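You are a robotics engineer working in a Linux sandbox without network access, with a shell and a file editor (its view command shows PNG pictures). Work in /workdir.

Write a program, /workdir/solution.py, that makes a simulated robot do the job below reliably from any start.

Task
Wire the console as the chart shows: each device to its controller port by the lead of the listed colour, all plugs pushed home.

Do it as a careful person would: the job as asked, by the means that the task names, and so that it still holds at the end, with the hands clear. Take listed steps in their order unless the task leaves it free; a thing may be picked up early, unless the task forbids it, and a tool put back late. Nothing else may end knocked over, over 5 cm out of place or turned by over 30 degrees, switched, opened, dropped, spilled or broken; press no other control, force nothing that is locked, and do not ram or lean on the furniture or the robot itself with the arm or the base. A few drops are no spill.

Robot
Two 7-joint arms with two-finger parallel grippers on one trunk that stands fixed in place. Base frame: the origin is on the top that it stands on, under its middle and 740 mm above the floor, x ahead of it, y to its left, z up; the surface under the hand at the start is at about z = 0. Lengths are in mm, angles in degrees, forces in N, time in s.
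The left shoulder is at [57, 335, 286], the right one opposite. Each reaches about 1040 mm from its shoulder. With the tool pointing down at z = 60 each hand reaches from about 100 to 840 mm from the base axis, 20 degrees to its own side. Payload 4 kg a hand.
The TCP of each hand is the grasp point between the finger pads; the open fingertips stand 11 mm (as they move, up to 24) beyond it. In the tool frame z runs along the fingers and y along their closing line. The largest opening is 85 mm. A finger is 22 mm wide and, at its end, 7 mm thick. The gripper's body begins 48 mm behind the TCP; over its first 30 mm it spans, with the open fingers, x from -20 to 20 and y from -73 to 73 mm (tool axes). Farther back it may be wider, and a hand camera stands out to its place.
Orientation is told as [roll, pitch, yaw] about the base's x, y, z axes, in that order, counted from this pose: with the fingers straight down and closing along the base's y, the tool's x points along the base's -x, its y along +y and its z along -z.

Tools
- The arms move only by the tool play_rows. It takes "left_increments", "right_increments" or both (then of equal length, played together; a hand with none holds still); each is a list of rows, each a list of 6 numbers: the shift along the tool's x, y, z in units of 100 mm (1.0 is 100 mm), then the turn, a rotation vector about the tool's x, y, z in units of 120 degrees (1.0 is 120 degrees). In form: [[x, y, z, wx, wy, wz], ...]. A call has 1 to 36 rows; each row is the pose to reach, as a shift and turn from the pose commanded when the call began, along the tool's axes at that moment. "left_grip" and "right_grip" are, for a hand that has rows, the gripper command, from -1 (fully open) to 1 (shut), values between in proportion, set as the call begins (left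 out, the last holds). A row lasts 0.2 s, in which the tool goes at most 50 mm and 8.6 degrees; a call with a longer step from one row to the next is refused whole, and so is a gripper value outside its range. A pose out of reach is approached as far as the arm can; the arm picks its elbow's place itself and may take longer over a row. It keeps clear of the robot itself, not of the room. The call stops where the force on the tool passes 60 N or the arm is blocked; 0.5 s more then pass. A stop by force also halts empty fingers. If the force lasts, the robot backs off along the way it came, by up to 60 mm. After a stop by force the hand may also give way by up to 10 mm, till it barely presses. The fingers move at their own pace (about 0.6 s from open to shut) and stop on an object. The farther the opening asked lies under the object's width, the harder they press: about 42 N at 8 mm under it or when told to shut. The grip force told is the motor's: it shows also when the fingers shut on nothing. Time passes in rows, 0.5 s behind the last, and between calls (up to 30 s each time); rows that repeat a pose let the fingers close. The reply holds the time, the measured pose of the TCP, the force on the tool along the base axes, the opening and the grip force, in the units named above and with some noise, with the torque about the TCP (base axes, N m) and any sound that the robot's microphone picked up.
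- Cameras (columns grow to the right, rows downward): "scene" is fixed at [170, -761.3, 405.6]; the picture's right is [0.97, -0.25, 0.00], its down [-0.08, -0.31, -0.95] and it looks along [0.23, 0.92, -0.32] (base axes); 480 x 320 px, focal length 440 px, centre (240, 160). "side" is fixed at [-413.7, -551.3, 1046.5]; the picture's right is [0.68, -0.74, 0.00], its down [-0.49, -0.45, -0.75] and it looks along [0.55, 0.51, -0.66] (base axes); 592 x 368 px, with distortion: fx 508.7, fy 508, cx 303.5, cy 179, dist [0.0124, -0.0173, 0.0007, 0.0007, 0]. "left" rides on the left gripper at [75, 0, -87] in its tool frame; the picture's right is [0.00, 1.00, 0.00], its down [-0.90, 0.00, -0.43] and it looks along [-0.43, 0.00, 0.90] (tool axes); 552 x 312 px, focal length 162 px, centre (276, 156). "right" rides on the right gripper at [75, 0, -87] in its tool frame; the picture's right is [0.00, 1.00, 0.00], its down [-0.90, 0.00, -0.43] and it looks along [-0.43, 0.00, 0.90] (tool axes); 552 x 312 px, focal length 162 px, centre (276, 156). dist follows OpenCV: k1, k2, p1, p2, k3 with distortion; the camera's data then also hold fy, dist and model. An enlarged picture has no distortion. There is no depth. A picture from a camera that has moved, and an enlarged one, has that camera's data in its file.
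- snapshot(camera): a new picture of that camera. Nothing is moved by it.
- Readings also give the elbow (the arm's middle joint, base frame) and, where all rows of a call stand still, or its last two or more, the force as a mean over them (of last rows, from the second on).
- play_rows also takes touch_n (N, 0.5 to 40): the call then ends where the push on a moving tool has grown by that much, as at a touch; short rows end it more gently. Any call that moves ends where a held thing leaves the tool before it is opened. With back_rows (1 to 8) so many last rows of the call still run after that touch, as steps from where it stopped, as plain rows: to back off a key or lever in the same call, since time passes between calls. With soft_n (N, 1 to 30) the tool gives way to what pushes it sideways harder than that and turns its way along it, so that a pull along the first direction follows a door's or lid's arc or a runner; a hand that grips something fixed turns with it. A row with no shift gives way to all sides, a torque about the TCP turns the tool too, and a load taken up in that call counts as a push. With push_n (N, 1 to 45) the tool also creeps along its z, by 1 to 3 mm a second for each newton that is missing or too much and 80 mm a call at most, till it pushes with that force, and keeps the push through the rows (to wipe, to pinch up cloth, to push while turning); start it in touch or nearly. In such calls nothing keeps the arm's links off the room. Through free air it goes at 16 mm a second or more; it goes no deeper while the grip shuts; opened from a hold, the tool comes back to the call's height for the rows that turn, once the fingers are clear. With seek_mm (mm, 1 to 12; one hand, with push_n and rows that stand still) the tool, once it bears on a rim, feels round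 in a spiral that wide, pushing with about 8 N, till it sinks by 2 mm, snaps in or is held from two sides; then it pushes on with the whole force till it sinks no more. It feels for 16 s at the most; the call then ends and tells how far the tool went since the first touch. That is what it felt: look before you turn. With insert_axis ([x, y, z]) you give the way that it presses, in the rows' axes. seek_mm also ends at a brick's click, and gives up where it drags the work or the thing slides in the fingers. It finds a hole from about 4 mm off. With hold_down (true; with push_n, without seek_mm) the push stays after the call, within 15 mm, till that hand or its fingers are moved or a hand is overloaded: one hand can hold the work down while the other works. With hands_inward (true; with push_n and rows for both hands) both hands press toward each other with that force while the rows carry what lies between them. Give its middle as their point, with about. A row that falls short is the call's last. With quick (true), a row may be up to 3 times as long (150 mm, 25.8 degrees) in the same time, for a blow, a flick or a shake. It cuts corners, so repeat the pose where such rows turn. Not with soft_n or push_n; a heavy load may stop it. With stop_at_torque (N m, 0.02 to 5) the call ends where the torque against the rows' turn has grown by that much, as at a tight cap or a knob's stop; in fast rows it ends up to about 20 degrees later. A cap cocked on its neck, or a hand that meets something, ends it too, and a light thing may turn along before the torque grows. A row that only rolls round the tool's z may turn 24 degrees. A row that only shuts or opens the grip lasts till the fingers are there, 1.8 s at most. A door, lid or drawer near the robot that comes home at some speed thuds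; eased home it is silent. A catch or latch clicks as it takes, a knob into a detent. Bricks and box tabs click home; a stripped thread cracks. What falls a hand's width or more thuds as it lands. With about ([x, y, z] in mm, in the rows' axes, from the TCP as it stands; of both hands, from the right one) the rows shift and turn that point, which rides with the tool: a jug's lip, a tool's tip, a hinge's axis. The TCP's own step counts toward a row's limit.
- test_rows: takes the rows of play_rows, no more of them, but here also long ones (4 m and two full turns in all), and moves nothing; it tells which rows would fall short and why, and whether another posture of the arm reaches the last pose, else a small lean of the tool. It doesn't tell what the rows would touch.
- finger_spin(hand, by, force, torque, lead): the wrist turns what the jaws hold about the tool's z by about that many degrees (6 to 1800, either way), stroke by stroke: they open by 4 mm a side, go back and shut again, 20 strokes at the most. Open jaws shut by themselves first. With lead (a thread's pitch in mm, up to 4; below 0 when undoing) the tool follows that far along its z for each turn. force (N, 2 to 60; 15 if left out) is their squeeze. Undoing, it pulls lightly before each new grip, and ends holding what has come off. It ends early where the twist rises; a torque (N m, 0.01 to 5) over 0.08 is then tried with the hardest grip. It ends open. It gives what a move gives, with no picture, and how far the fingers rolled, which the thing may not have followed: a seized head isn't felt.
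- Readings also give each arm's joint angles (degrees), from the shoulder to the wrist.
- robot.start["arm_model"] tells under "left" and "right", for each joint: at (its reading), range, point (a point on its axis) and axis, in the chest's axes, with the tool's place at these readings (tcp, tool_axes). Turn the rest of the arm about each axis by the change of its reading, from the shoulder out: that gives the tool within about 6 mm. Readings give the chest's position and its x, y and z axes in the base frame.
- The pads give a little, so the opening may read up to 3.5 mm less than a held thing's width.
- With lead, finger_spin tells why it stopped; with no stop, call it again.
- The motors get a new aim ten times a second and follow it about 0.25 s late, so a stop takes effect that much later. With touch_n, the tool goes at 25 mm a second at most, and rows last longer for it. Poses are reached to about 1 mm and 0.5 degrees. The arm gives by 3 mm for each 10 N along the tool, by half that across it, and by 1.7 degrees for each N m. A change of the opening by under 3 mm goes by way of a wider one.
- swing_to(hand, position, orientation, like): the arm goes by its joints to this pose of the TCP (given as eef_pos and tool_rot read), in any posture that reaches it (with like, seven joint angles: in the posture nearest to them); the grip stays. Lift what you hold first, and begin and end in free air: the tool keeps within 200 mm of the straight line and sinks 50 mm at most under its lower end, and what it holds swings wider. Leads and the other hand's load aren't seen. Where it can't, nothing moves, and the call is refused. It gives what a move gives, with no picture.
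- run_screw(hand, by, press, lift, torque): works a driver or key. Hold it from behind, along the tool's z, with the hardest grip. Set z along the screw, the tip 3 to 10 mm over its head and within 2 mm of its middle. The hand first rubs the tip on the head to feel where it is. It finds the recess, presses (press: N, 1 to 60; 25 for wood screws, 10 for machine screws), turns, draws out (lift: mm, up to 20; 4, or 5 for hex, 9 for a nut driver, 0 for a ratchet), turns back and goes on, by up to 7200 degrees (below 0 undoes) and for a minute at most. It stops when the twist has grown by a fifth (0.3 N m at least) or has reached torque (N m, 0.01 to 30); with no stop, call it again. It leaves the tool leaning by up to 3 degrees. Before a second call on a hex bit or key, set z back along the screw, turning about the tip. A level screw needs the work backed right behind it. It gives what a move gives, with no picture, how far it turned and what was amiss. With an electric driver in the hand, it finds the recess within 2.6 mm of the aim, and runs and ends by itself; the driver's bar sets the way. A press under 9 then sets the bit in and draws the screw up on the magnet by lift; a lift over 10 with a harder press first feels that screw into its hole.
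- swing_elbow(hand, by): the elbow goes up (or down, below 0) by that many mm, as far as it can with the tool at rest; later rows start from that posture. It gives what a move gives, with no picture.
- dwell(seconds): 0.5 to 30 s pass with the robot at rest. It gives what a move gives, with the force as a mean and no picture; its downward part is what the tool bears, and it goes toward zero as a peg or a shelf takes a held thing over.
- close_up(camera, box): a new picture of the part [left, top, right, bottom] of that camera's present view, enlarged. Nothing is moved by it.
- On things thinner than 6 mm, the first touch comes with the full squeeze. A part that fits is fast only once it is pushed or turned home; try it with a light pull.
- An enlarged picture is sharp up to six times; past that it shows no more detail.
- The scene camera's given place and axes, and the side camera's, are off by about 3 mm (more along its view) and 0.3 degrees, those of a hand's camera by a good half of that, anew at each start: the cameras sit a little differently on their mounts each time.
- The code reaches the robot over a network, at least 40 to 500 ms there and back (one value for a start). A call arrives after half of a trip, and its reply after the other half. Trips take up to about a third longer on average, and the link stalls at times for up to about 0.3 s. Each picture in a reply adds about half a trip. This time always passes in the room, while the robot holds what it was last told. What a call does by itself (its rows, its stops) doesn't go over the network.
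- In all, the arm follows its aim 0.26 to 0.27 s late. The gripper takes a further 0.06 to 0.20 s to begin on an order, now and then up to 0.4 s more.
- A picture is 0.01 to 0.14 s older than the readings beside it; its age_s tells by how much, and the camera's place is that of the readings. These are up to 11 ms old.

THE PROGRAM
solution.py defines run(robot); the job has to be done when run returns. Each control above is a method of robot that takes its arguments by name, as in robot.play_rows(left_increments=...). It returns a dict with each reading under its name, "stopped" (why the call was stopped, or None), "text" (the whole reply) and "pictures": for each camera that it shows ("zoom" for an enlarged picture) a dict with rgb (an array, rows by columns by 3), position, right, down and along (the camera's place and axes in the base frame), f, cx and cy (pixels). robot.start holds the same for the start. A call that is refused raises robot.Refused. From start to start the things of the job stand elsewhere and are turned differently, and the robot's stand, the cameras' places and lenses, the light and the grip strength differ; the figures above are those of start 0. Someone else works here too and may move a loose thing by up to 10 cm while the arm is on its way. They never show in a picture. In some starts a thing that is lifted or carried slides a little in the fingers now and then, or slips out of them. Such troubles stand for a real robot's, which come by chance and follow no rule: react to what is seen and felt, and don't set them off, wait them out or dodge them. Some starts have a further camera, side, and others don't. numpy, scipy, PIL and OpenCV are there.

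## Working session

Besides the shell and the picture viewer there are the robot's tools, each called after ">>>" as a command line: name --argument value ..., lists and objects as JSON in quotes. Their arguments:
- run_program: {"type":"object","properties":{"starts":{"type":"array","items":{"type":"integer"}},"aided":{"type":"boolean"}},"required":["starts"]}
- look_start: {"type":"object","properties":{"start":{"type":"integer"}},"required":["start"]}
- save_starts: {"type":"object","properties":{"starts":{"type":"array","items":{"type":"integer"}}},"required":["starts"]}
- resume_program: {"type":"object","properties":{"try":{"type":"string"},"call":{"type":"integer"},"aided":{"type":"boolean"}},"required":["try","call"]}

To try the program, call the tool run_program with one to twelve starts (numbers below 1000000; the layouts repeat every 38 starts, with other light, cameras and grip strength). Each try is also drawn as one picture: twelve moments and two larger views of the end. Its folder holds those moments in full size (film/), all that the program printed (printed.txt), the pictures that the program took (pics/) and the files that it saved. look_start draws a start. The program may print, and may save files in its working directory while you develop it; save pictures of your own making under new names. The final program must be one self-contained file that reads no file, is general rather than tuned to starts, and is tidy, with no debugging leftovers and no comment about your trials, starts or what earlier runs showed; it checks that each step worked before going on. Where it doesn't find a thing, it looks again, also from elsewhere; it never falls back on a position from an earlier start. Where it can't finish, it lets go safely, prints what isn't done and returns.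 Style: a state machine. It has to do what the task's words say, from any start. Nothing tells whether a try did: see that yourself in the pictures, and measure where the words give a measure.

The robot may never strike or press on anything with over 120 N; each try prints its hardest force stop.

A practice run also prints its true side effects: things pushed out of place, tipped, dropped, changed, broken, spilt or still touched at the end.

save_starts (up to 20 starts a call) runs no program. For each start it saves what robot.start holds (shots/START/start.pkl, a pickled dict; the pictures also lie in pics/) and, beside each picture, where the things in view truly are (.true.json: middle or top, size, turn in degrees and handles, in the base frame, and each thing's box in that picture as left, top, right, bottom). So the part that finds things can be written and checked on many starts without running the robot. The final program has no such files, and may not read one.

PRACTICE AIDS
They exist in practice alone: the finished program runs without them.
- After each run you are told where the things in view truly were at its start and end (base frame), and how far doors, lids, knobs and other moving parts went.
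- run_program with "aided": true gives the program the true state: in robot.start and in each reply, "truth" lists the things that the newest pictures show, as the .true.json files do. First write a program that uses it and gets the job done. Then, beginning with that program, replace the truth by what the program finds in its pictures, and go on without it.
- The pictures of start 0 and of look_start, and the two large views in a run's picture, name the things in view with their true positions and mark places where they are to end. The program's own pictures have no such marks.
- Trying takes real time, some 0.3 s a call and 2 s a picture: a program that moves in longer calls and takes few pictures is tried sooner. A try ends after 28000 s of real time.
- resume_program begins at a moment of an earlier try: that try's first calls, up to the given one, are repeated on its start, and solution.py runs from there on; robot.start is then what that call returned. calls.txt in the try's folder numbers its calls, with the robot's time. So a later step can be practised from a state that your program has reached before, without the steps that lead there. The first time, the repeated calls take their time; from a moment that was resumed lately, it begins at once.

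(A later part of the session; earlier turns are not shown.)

```bash
cd /workdir/dev; ls; wc -l src/*; cat src/a_core.py
```

```text
at.py
b2.sh
base.py
brief.sh
build.sh
e1.py
exp1.py
exp2.py
exp3.py
feas.py
gather.py
held012.pkl
held_set.py
kin.py
lib.py
meas.py
meas2.py
meas3.py
meas4.py
meas5.py
mon.sh
mont.py
pick.py
pp.py
pushes.py
replay.py
showlog.py
showpics.py
snap.py
sol.py
solution_v4dev.py
src
src_v1
src_v2
src_v3
src_v4
src_v5
sub.py
swings.py
swings2.py
swings3.py
t_aim.py
t_cal.py
t_ch.py
t_col.py
t_con.py
t_held.py
t_held2.py
t_ins.py
t_lay.py
t_map.py
t_pass.py
t_pin.py
t_pl.py
t_pl2.py
t_plan.py
t_r.py
t_r2.py
t_ref.py
t_seat.py
t_tab.py
t_touch.py
t_why.py
t_x.py
wrap.py
x_aim.py
   373 src/a_core.py
   250 src/b_motion.py
   110 src/c_view.py
   101 src/d_console.py
   102 src/e_chart.py
   179 src/f_plugs.py
    26 src/f_table.py
   289 src/g_plan.py
   552 src/h_job.py
  1982 total
"""Wires the console as its chart shows.

The left hand does the work and the looking; the right arm is parked out of its way. A plug is
taken at a slant from behind, so that a quarter turn of the hand stands it over its socket with the
pin in full view of the hand camera. A plug that can't be taken like that is first laid down anew.
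Lengths are in mm and angles in degrees, in the base frame unless a name says otherwise.
"""
import copy
import itertools
import re
import warnings
from collections import Counter
from contextlib import suppress
from dataclasses import dataclass
from functools import cached_property

import cv2
import numpy as np
from scipy.optimize import least_squares, linear_sum_assignment, minimize
from scipy.sparse import csgraph, csr_matrix
from scipy.spatial.distance import cdist
from scipy.spatial.transform import Rotation

warnings.filterwarnings("ignore", "Gimbal lock")

UP = np.array([0.0, 0.0, 1.0])
TOOL_DOWN = np.diag([-1.0, 1.0, -1.0])

# The console, in its own frame: x along the rows, y from the ports to the devices.
DECK, RIM = 45.4, 44.0
CONSOLE_HALF = np.array([160.0, 105.0])
RING = 9.0
PORTS = {f"{kind} {n + 1}": (first + 37.0 * n, -40.0)
         for kind, first in (("IN", -133.5), ("OUT", 22.5)) for n in range(4)}
DEVICES = {name: (62.0 * (n - 2), 40.0) for n, name in
           enumerate(("START BUTTON", "GUARD SWITCH", "CUBE SENSOR", "READY LAMP", "BUZZER"))}
SOCKETS = {**PORTS, **DEVICES}

# The chart, in its own frame: x to the right along its foot, y toward its back.
CARD_HALF, CARD_HEIGHT, CARD_LEAN, STAND_DEPTH = 210.0, 302.0, np.radians(29.0), 193.0
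CARD_ROWS = 209.5 - 44.7 * np.arange(5)
SWATCH = (-23.0, 108.0)

# A plug, along its axis from its middle toward the pin.
TIP, FACE, REAR, TAIL, RADIUS = 25.5, 11.5, -16.5, -25.5, 6.5
CORD, PINCH = 390.0, 42.0
COLOURS = ("red", "yellow", "green", "blue", "white")

# The hand, in the tool frame.
FINGERTIP, PAD_HALF = 24.0, 11.0
CAMERA_AT = np.array([75.0, 0.0, -87.0])
CAMERA_AXES = np.array([[0, 1, 0], [-0.9031, 0, -0.4294], [-0.4294, 0, 0.9031]]).T
OPEN, AJAR = 26.0, 20.0


class Setback(Exception):
    """A step didn't work; the job goes on from a new look."""


class Snag(Setback):
    """A cord has caught on something and holds the hand back."""


# ---------------------------------------------------------------- geometry

def unit(v):
    v = np.asarray(v, float)
    return v / np.maximum(np.linalg.norm(v, axis=-1, keepdims=True), 1e-9)


def heading(azimuth, pitch=0.0):
    a, p = np.broadcast_arrays(np.radians(azimuth), np.radians(pitch))
    return np.stack([np.cos(a) * np.cos(p), np.sin(a) * np.cos(p), np.sin(p)], -1)


def azimuth_of(v):
    return np.degrees(np.arctan2(v[..., 1], v[..., 0]))


def angle_between(a, b):
    return np.degrees(np.arccos(np.clip((unit(a) * unit(b)).sum(-1), -1, 1)))


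def frame(x, z):
    """Axes with this z and an x as near as may be to the given one."""
    z = unit(z)
    x = unit(x - z * (x * z).sum(-1, keepdims=True))
    x, z = np.broadcast_arrays(x, z)
    return np.stack([x, np.cross(z, x), z], -1)


def grid(*axes):
    return np.stack(np.meshgrid(*axes, indexing="ij"), -1).reshape(-1, len(axes)).astype(float)


def ramp(x, low, high):
    return np.clip((x - low) / (high - low), 0, 1)


def box_distance(points, low, high):
    out = np.maximum(low - points, points - high)
    return np.linalg.norm(np.maximum(out, 0), axis=-1) + np.minimum(out.max(-1), 0)


def segment_distance(points, a, b):
    along = b - a
    t = ((points - a) * along).sum(-1, keepdims=True) / (along * along).sum(-1, keepdims=True)
    return np.linalg.norm(points - a - np.clip(t, 0, 1) * along, axis=-1)


@dataclass
class Place:
    """Where a thing stands on the table."""
    x: float
    y: float
    yaw: float

    @property
    def axes(self):
        return frame(heading(self.yaw), UP)

    def to_base(self, points):
        return np.asarray(points, float) @ self.axes.T + [self.x, self.y, 0]

    def to_own(self, points):
        return (np.asarray(points, float) - [self.x, self.y, 0]) @ self.axes

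    def apart(self, other):
        """How far the ends of the console are from where they would be at the other place."""
        ends = np.outer((-1, 1), [CONSOLE_HALF[0], 0, 0])
        return np.linalg.norm(self.to_base(ends) - other.to_base(ends), axis=1).max()


@dataclass(eq=False)
class Plug:
    """A plug's middle and the way its pin points."""
    middle: np.ndarray
    axis: np.ndarray

    def at(self, along):
        return self.middle + np.multiply.outer(along, self.axis)

    def __getitem__(self, index):
        return Plug(self.middle[index], self.axis[index])

    def turned(self, angle):
        return Plug(self.middle, heading(azimuth_of(self.axis) + angle))

    def to_base(self, position, axes):
        return Plug(position + axes @ self.middle, axes @ self.axis)

    def to_tool(self, position, axes):
        return Plug((self.middle - position) @ axes, self.axis @ axes)

    def balls(self):
        along = np.array([22.0, 16.0, 6.0, -2.5, -11.0, -21.0])
        return np.c_[self.at(along), [2.5, 2.5, RADIUS, RADIUS, RADIUS, 3.5]]


# ---------------------------------------------------------------- the arm and what is in its way

class Arm:
    """Kinematics of a seven-joint arm, for many postures at once."""

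    def __init__(self, start, hand):
        model = start["arm_model"][hand]
        chest, turn = np.array(start["chest position"]), np.array(start["chest axes"]).T
        points = np.vstack([model["point"], model["tcp"]]) @ turn.T + chest
        axes = unit(np.array(model["axis"]) @ turn.T)
        tool = turn @ np.array(model["tool_axes"]).T
        for j, angle in enumerate(model["at"]):
            back = Rotation.from_rotvec(-angle * axes[j], degrees=True).as_matrix()
            points[j + 1:] = points[j] + (points[j + 1:] - points[j]) @ back.T
            axes[j + 1:] = axes[j + 1:] @ back.T
            tool = back @ tool
        self.points, self.axes, self.tool = points, axes, Rotation.from_matrix(tool).as_matrix()
        self.low, self.high = np.array(model["range"]).T
        self.signs = np.round(axes[np.arange(7), [2, 1, 2, 1, 2, 1, 2]])
        self.shoulder = np.array([points[0, 0], points[0, 1], points[1, 2]])
        self.upper, self.fore, self.hand = np.diff(points[[1, 3, 5, 7], 2])
        self.crosses = np.cross(axes[:, None], np.eye(3)).transpose(0, 2, 1)

    def forward(self, q):
        """TCP, tool axes, joint points and joint axes of each posture."""
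        q = np.radians(np.atleast_2d(q))
        turn = np.broadcast_to(np.eye(3), (len(q), 3, 3))
        point = np.broadcast_to(self.points[0], (len(q), 3))
        points, axes = [], []
        for j, cross in enumerate(self.crosses):
            points.append(point)
            axes.append(turn @ self.axes[j])
            angle = q[:, j, None, None]
            turn = turn @ (np.eye(3) + np.sin(angle) * cross + (1 - np.cos(angle)) * (cross @ cross))
            point = point + turn @ (self.points[j + 1] - self.points[j])
        return point, turn @ self.tool, np.stack(points, 1), np.stack(axes, 1)

    def margin(self, q):
        return np.minimum(q - self.low, self.high - q).min(-1)

    def refine(self, q, position, axes=None, steps=3):
        """The postures nearest to q that reach the pose, or the position alone."""
        q = np.array(np.atleast_2d(q), float)
        for _ in range(steps):
            tcp, tool, points, joint_axes = self.forward(q)
            error = (position - tcp) / 300
            jacobian = np.cross(joint_axes, tcp[:, None] - points) / 300
            ease = np.ones(q.shape + (1,))
            if axes is None:
                ease = ramp(np.minimum(q - self.low, self.high - q), 4, 40)[..., None]
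            else:
                turn = Rotation.from_matrix(axes @ tool.transpose(0, 2, 1)).as_rotvec()
                error = np.hstack([error, turn])
                jacobian = np.concatenate([jacobian, joint_axes], 2)
            normal = jacobian.transpose(0, 2, 1) @ (ease * jacobian) + 1e-4 * np.eye(error.shape[1])
            q += np.degrees(((ease * jacobian) @ np.linalg.solve(normal, error[..., None]))[..., 0]).clip(-40, 40)
            if axes is None:
                q = q.clip(self.low + 8, self.high - 8)
        return q

    def slack(self, position, axes):
        """How far within its reach the wrist is at each pose."""
        span = np.linalg.norm(position - axes[..., 2] * self.hand - self.shoulder, axis=-1)
        return np.minimum(span - 255, self.upper + self.fore - 12 - span)

    def lifted(self, position, axes, height):
        """The position this much higher, and farther out if the wrist would come too near the shoulder."""
        reach = position + height * UP - axes[:, 2] * self.hand - self.shoulder
        return position + height * UP + unit(reach * [1, 1, 0]) * max(283 - np.linalg.norm(reach), 0)

    def postures(self, position, axes):
        """Postures that reach a pose, over the elbow's places and both ways to bend the shoulder and the wrist."""
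        if self.slack(position, axes) < 0:
            return np.zeros((0, 7))
        reach = position - axes[:, 2] * self.hand - self.shoulder
        span = np.linalg.norm(reach)
        line = frame(UP, reach)
        ahead = (self.upper ** 2 - self.fore ** 2 + span ** 2) / (2 * span)
        swivel = heading(np.arange(-100, 101, 10)) * np.sqrt(self.upper ** 2 - ahead ** 2)
        elbow = (swivel + ahead * UP) @ line.T
        hinge = np.cross(elbow, reach - elbow)
        upper, fore = (frame(np.cross(hinge, link), link) for link in (elbow, reach - elbow))
        shoulder = Rotation.from_matrix(upper).as_euler("ZYZ", degrees=True)
        wrist = Rotation.from_matrix(fore.transpose(0, 2, 1) @ axes @ self.tool.T).as_euler("ZYZ", degrees=True)
        bend = angle_between(elbow, reach - elbow)[:, None]
        ways = [(angles, angles * [1, -1, 1] + [180, 0, 180]) for angles in (shoulder, wrist)]
        q = np.vstack([np.hstack([first, bend, last]) for first, last in itertools.product(*ways)])
        q = (q * self.signs + 180) % 360 - 180
        q = q[(self.margin(q) > 0) & (q[:, 1] > -45) & (np.abs(q[:, 2]) < 95)]
        if len(q):
            q = self.refine(q, position, axes)
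            q = q[(np.linalg.norm(self.forward(q)[0] - position, axis=1) < 1) & (self.margin(q) > 5)]
        return q


def hand_boxes(width):
    """The half of the hand at y > 0 as boxes (low corner, high corner); the fingers come first."""
    y = width / 2
    return np.array([
        [[-PAD_HALF, y, -14], [PAD_HALF, y + 7, FINGERTIP]],
        [[-PAD_HALF, y + 7, -14], [PAD_HALF, y + 13.5, 17]],
        [[-14, y, -35], [14, y + 36, -14]],
        [[-18, y, -50], [18, y + 48, -35]],
        [[-20, 0, -100], [20, 68, -50]],
        [[-55, 0, -125], [-32, 20, -82]],
        [[64, 0, -121], [96, 15, -88]],
        [[37, 0, -170], [78, 47, -135]],
        [[-38, 0, -200], [38, 38, -100]]], float)


def hand_points(width, boxes=slice(None)):
    corners = np.array([c for box in hand_boxes(width)[boxes] for c in itertools.product(*box.T)])
    return np.unique(np.vstack([corners, corners * [1, -1, 1]]), axis=0)


class Room:
    """What the left arm has to keep clear of."""
    MAST = [((0, 0, 0), (0, 0, 60), 58), ((-100, 0, 100), (55, 0, 100), 35),
            ((-10, 0, 100), (-125, 0, 620), 30), ((-125, 0, 620), (-125, 0, 1200), 35)]

    def __init__(self):
        self.console = self.chart = self.wall = None
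        self.posts = [(np.array(a, float), np.array(b, float), r) for a, b, r in self.MAST]
        self.standing = {}
        self.lying = []

    def socket(self, name):
        return self.console.to_base([*SOCKETS[name], DECK])

    def seated(self, name):
        return Plug(self.socket(name) + FACE * UP, -UP)

    def on_console(self, points, rim=0.0):
        return (np.abs(self.console.to_own(points)[..., :2]) < CONSOLE_HALF + rim).all(-1)

    def ground(self, points):
        return np.where(self.on_console(points), DECK, 0.0)

    def to_ground(self, points):
        """Distance to the table and the console's case."""
        gap = points[..., 2]
        if self.console:
            case = box_distance(self.console.to_own(points), np.r_[-CONSOLE_HALF, -50], np.r_[CONSOLE_HALF, DECK])
            gap = np.minimum(gap, case)
        return gap

    def to_things(self, points):
        """Distance to the chart and the robot's own posts."""
        gap = np.min([segment_distance(points, a, b) - r for a, b, r in self.posts], 0)
        if not self.chart:
            return np.minimum(gap, points[..., 2] - CARD_HEIGHT)
        x, y, z = np.moveaxis(self.chart.to_own(points), -1, 0)
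        sides = np.stack([np.abs(x) - CARD_HALF, np.maximum.reduce([
            z * np.sin(CARD_LEAN) - (y + 3) * np.cos(CARD_LEAN), z - CARD_HEIGHT * np.cos(CARD_LEAN), y - STAND_DEPTH])], -1)
        return np.minimum(gap, np.linalg.norm(np.maximum(sides, 0), axis=-1) + np.minimum(sides.max(-1), 0))

    def to_furniture(self, points):
        """Distance to those things and to the wall behind the chart."""
        gap = self.to_things(points)
        return np.minimum(gap, -self.wall.to_own(points)[..., 1]) if self.wall else gap

    def fixed_balls(self):
        """The devices and the standing plugs, as rows of centre and radius."""
        if not self.console:
            return np.zeros((0, 4))
        tops = np.array([[x + dx, 82 + dy, DECK + 8] for x, _ in DEVICES.values() for dx, dy in grid((-9, 9), (-6, 6))])
        devices = np.c_[self.console.to_base(tops), np.full(len(tops), 10.0)]
        return np.vstack([devices] + [self.seated(name).balls() for name in self.standing])

    def balls(self):
        return np.vstack([self.fixed_balls()] + [plug.balls() - [0, 0, 0, 2] for plug in self.lying])

    def arches(self):
        """Where the cords rise from the standing plugs."""
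        return np.array([[*self.socket(name) + 50 * UP, 30] for name in self.standing]).reshape(-1, 4)


def hand_to_balls(positions, axes, width, balls):
    """For each pose, the hand's least distance to the balls."""
    if not len(balls):
        return np.full(len(positions), 1000.0)
    local = (balls[:, :3] - positions[:, None]) @ axes
    local[..., 1] = np.abs(local[..., 1])
    boxes = hand_boxes(width)
    return (box_distance(local[:, :, None], boxes[:, 0], boxes[:, 1]).min(2) - balls[:, 3]).min(1)


def placed(points, positions, axes):
    return positions[:, None] + points @ axes.transpose(0, 2, 1)


def hand_fits(room, positions, axes, width):
    """Clearance of the hand at work in each pose: the fingertips may come within 1 mm of the ground."""
    axes = np.broadcast_to(axes, (len(positions), 3, 3))
    tips, rest = (placed(hand_points(width, part), positions, axes) for part in (slice(2), slice(2, None)))
    edges = placed(grid((-PAD_HALF, PAD_HALF), (-width / 2 - 7, 0, width / 2 + 7), (-7, 0, 8, 16)), positions, axes)
    gap = np.minimum.reduce([room.to_ground(rest).min(1) - 5, room.to_furniture(rest).min(1) - 12,
                             room.to_furniture(tips).min(1) - 5, room.to_ground(edges).min(1) + 4,
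                             hand_to_balls(positions, axes, width, room.balls())])
    return np.where(room.to_ground(tips).min(1) > 0.8, gap, -1.0)


def links_gap(room, arm, q):
    """Clearance of the arm's links from the room, and of its hand from the arm itself."""
    tcp, _, joints, _ = arm.forward(q)
    elbow, wrist = joints[:, 3, None], joints[:, 5, None]
    share = np.linspace(0, 1, 6)[:, None]
    upper = elbow + share[:3] * (arm.shoulder - elbow)
    lower = np.concatenate([elbow + share * (wrist - elbow), wrist + 0.55 * share * (tcp[:, None] - wrist)], 1)
    links = np.concatenate([upper, lower], 1)
    hand = wrist + share * (tcp[:, None] - wrist)
    to_balls = np.linalg.norm(links[:, :, None] - room.balls()[:, :3], axis=-1).min((1, 2), initial=1000)
    return np.minimum.reduce([room.to_furniture(links).min(1) - 50, room.to_ground(links).min(1) - 52, to_balls - 55,
                              segment_distance(hand, arm.shoulder, elbow).min(1) - 125])
```

```bash
cd /workdir/dev; cat src/b_motion.py
```

```text
# ---------------------------------------------------------------- moving

@dataclass
class Load:
    """A plug in the hand (tool frame), and the point that its cord is tied to, if any."""
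    plug: Plug
    anchor: np.ndarray = None


class Hand:
    """One arm: its readings, its straight moves and its swings between postures."""

    def __init__(self, robot, side, room):
        self.robot, self.side, self.room = robot, side, room
        self.arm = Arm(robot.start, side)
        self.reply = robot.start
        self.aim = self.pose
        self.load = None
        self.dice = np.random.default_rng(0)

    def reading(self, name):
        return np.array(self.reply[f"{self.side}_{name}"], float)

    @property
    def pose(self):
        turn = Rotation.from_euler("xyz", self.reading("tool_rot"), degrees=True)
        return self.reading("eef_pos"), turn.as_matrix() @ TOOL_DOWN

    @property
    def joints(self):
        return self.reading("joint angles")

    @property
    def width(self):
        return float(self.reading("grip_width"))

    @property
    def is_held_back(self):
        return np.linalg.norm(self.reading("force")) > 6

    def heard(self, sound):
        return bool(re.search(rf"heard:.*{sound}", self.reply["text"]))

    def line(self, *goals, axes=None, width=None, step=40.0, **options):
        """Goes straight through the positions; tells whether it got to the last one."""
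        origin, start_axes = self.aim
        axes = start_axes if axes is None else axes
        turn = Rotation.from_matrix(start_axes.T @ axes).as_rotvec(degrees=True)
        path, last = [], origin
        for goal in goals:
            count = int(np.ceil(max(np.linalg.norm(goal - last) / step, np.linalg.norm(turn) / 8, 1)))
            path += list(np.linspace(last, goal, count + 1)[1:])
            last = goal
        turning = max(np.ceil(np.linalg.norm(turn) / 8), 1)
        rows = [[*((p - origin) @ start_axes / 100), *(turn / 120 * min((i + 1) / turning, 1))]
                for i, p in enumerate(path)]
        options[f"{self.side}_increments"] = np.array(rows).tolist()
        if width is not None:
            options[f"{self.side}_grip"] = 1 - 2 * width / 85
        try:
            self.reply = self.robot.play_rows(**options)
        except self.robot.Refused as refusal:
            raise Setback(f"a move was refused: {refusal}") from None
        arrived = not self.reply["stopped"] and np.linalg.norm(self.pose[0] - last) < 6
        self.aim = (np.array(last, float), axes) if arrived and "push_n" not in options else self.pose
        return arrived

    def grip(self, width):
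        self.line(self.aim[0], width=width)

    def lift(self, height, step=25.0):
        self.line(self.arm.lifted(*self.aim, height), step=step)

    def thrust(self, force, **options):
        """Pushes the held plug along its axis."""
        self.line(*[self.aim[0]] * 6, push_n=force, insert_axis=self.load.plug.axis.tolist(), **options)

    def swing(self, q):
        position, axes = (x[0] for x in self.arm.forward(q)[:2])
        angles = Rotation.from_matrix(axes @ TOOL_DOWN).as_euler("xyz", degrees=True)
        try:
            self.reply = self.robot.swing_to(hand=self.side, position=position.tolist(),
                                             orientation=angles.tolist(), like=q.tolist())
        except self.robot.Refused:
            return False
        arrived = not self.reply["stopped"] and np.linalg.norm(self.pose[0] - position) < 6
        self.aim = (position, axes) if arrived else self.pose
        if not arrived and not self.is_held_back:
            raise Setback(f"a swing ended early: {self.reply['stopped']}")
        return True

    def follow(self, vias):
        """Swings through the postures, and turns back where a cord pulls."""
        for q in vias:
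            before = self.joints
            if not self.swing(q):
                return False
            if self.is_held_back:
                self.swing(before)
                raise Snag("a cord holds the hand back")
        return True

    def gap(self, q):
        """Clearance of the whole arm, with what it holds, in each posture."""
        tcp, tool = self.arm.forward(q)[:2]
        points = hand_points(OPEN)
        if self.load:
            points = np.vstack([points, self.load.plug.at(TIP)])
        points = placed(points, tcp, tool)
        balls = np.vstack([self.room.balls(), self.room.arches()])
        return np.minimum.reduce([self.room.to_ground(points).min(1) - 10, self.room.to_furniture(points).min(1),
                                  hand_to_balls(tcp, tool, OPEN, balls), links_gap(self.room, self.arm, q)])

    def winds_cord(self, tcp, tool):
        """Whether the hand turns its held plug's pin past the way that the cord is tied, which wraps it round a finger."""
        ahead, aside, _ = np.einsum("nij,ni->jn", tool, self.load.anchor - tcp)
        return bool(((ahead[1:] * np.sign(self.load.plug.axis[0]) > 0.35 * CORD) & (aside[1:] * aside[:-1] < 0)).any())

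    def passable(self, vias, may_wind=False):
        """Whether swings through these postures stay clear, near their straight lines and within the cord's reach."""
        legs = [np.linspace(a, b, int(np.abs(b - a).max() / 4) + 3) for a, b in zip(vias, vias[1:])]
        if self.arm.margin(vias[1:]).min() < 4:
            return False
        tcp, tool = self.arm.forward(np.vstack(legs))[:2]
        for track in np.split(tcp, np.cumsum([len(leg) for leg in legs[:-1]], dtype=int)):
            if (segment_distance(track, track[0], track[-1] + 1e-3).max() > (60 if self.load else 150)
                    or track[:, 2].min() < min(track[0, 2], track[-1, 2]) - 35):
                return False
        if self.load and self.load.anchor is not None:
            stretch = np.linalg.norm(tcp - self.load.anchor, axis=1)
            if stretch.max() > max(0.8 * CORD, stretch[0] + 5, stretch[-1] + 5) or not may_wind and self.winds_cord(tcp, tool):
                return False
        gap = self.gap(np.vstack(legs))
        near_ends = [gap[end] - 3 + 0.1 * np.linalg.norm(tcp - tcp[end], axis=1) for end in (0, -1)]
        return bool((gap >= np.minimum(np.minimum(*near_ends), 25)).all())

    def route(self, goal):
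        """The postures of a plain arch to the goal, the goal among them, or None."""
        ends = self.arm.forward([self.joints, goal])[0]
        for count, rise in ((1, 0), (2, 0), (2, 50), (3, 30), (3, 90), (4, 60), (4, 160)):
            vias = np.linspace(self.joints, goal, count + 1)
            if count > 1:
                vias[1:-1] = self.arm.refine(vias[1:-1], np.linspace(*ends, count + 1)[1:-1] + rise * UP, steps=6)
            if self.passable(vias):
                return vias[1:]
        return None

    def waypoints(self, goals, spread, count=900):
        """Free postures, scattered by chance about the ways to the goals."""
        ends, share = goals[self.dice.integers(len(goals), size=count)], self.dice.uniform(-0.1, 1.1, (count, 1)).clip(0, 1)
        chance = spread * self.dice.normal(size=(count, 11))
        start = self.pose[0]
        track = start + share * (self.arm.forward(ends)[0] - start) + 35 * chance[:, 7:10] + 80 * np.abs(chance[:, 10:]) * UP
        q = self.arm.refine(self.joints + share * (ends - self.joints) + 25 * chance[:, :7], track, steps=6)
        tcp = self.arm.forward(q)[0]
        keep = (self.gap(q) > 18) & (np.linalg.norm(tcp - track, axis=1) < 40)
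        if self.load and self.load.anchor is not None:
            keep &= np.linalg.norm(tcp - self.load.anchor, axis=1) < 0.8 * CORD
        return q[keep]

    def detour(self, goals, spread, may_wind):
        """Goes to one of the goals over a net of waypoints, and returns its index, or None if the net has no way."""
        nodes = np.vstack([goals, self.joints, self.waypoints(goals, spread)])
        lengths = joint_travel(nodes[:, None], nodes) + 25
        net, here, clear = csr_matrix(lengths * (cdist(nodes, nodes, "chebyshev") < 65)), len(goals), set()
        for _ in range(400):
            totals, previous = csgraph.dijkstra(net, indices=here, return_predecessors=True, limit=5000)
            path = [np.argmin(totals[:len(goals)] + 15 * np.arange(len(goals)))]
            if np.isinf(totals[path[0]]):
                break
            while path[0] != here:
                path.insert(0, previous[path[0]])
            legs = list(zip(path, path[1:]))
            clear |= {leg for leg in legs if leg not in clear and self.passable(nodes[list(leg)], may_wind)}
            while clear.issuperset(legs):
                if not legs:
                    return here
                if self.follow([nodes[legs[0][1]]]):
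                    here = legs.pop(0)[1]
                else:
                    clear.remove(legs[0])
            for leg in set(legs) - clear:
                net[leg] = np.inf
        return None

    def travel(self, goals):
        """Goes to one of the postures, the earlier in the list the better, and returns its index."""
        for index, goal in enumerate(goals):
            vias = self.route(goal)
            if vias is not None and self.follow(vias):
                return index
        for spread in (0.6, 1.0, 1.6) if len(goals) else ():
            print("   detour", spread)  # dev
            index = self.detour(np.array(goals), spread, may_wind=spread > 1)
            if index is not None:
                return index
        raise Setback("there is no free way for the arm")

    def strain(self, q):
        """How awkward each posture is, in the units of joint travel."""
        return (6 * np.maximum(22 - self.arm.margin(q), 0) + 4 * np.maximum(20 - np.abs(q[:, 5]), 0)
                + 0.8 * np.maximum(np.abs(q[:, 2]) - 35, 0)
                + 1.5 * np.maximum(70 - links_gap(self.room, self.arm, q), 0))

    def stances(self, position, axes, shifts=()):
        """Postures at a pose from which straight moves by each of the shifts are free."""
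        q = self.arm.postures(position, axes)
        if len(q):
            q = q[links_gap(self.room, self.arm, q) > 8]
        for shift in shifts:
            if len(q):
                there = self.arm.refine(q, position + shift, axes, steps=4)
                q = q[(self.arm.margin(there) > 6) & (links_gap(self.room, self.arm, there) > 3)
                      & (np.abs(there - q).max(1) < 45)
                      & (np.linalg.norm(self.arm.forward(there)[0] - position - shift, axis=1) < 1)]
        return q

    def stances_to_look(self, eye, points, across=None):
        """Postures, best first, that have the camera at the eye and the points in clear view.

        With across, those come first in which the picture's right points that way.
        """
        sight = unit(unit(points - eye).mean(0))
        found, costs = [np.zeros((0, 7))], [np.zeros(0)]
        for azimuth, dip in grid(np.arange(0, 360, 20), (-0.15, -0.4)):
            axes = frame(heading(azimuth) + 0.01 * UP, sight) @ frame(np.array([1.0, 0, 0]), np.array([dip, 0, 1])).T
            hidden = 1 - in_clear_view((points - eye) @ axes @ CAMERA_AXES).mean()
            q = self.arm.postures(eye - axes @ CAMERA_AT, axes) if hidden < 0.5 else []
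            if len(q):
                found.append(q)
                askew = 0 if across is None else angle_between(axes[:, 1], across)
                costs.append(1500 * hidden + 3 * askew + joint_travel(q, self.joints))
        q, cost = np.vstack(found), np.concatenate(costs)
        if not len(q):
            return q
        order = np.argsort(cost + self.strain(q))
        return q[order[self.gap(q)[order] > 20]]


def in_clear_view(local):
    """Whether points, in the camera's frame, are in its picture and not behind the fingers."""
    x, y = np.moveaxis(local[..., :2] / np.maximum(local[..., 2:], 1.0), -1, 0)
    return (np.abs(x) < 1.68) & (np.abs(y) < 0.94) & (y < 0.055 + 0.42 * np.maximum(np.abs(x) - 0.22, 0))


def joint_travel(a, b):
    """How long the way between postures is; one on which the wrist bends over to its other side counts as longer."""
    return np.linalg.norm((a - b) * [1, 1, 0.7, 1, 0.8, 1, 0.8], axis=-1) + 40 * (a[..., 5] * b[..., 5] < 0)
```

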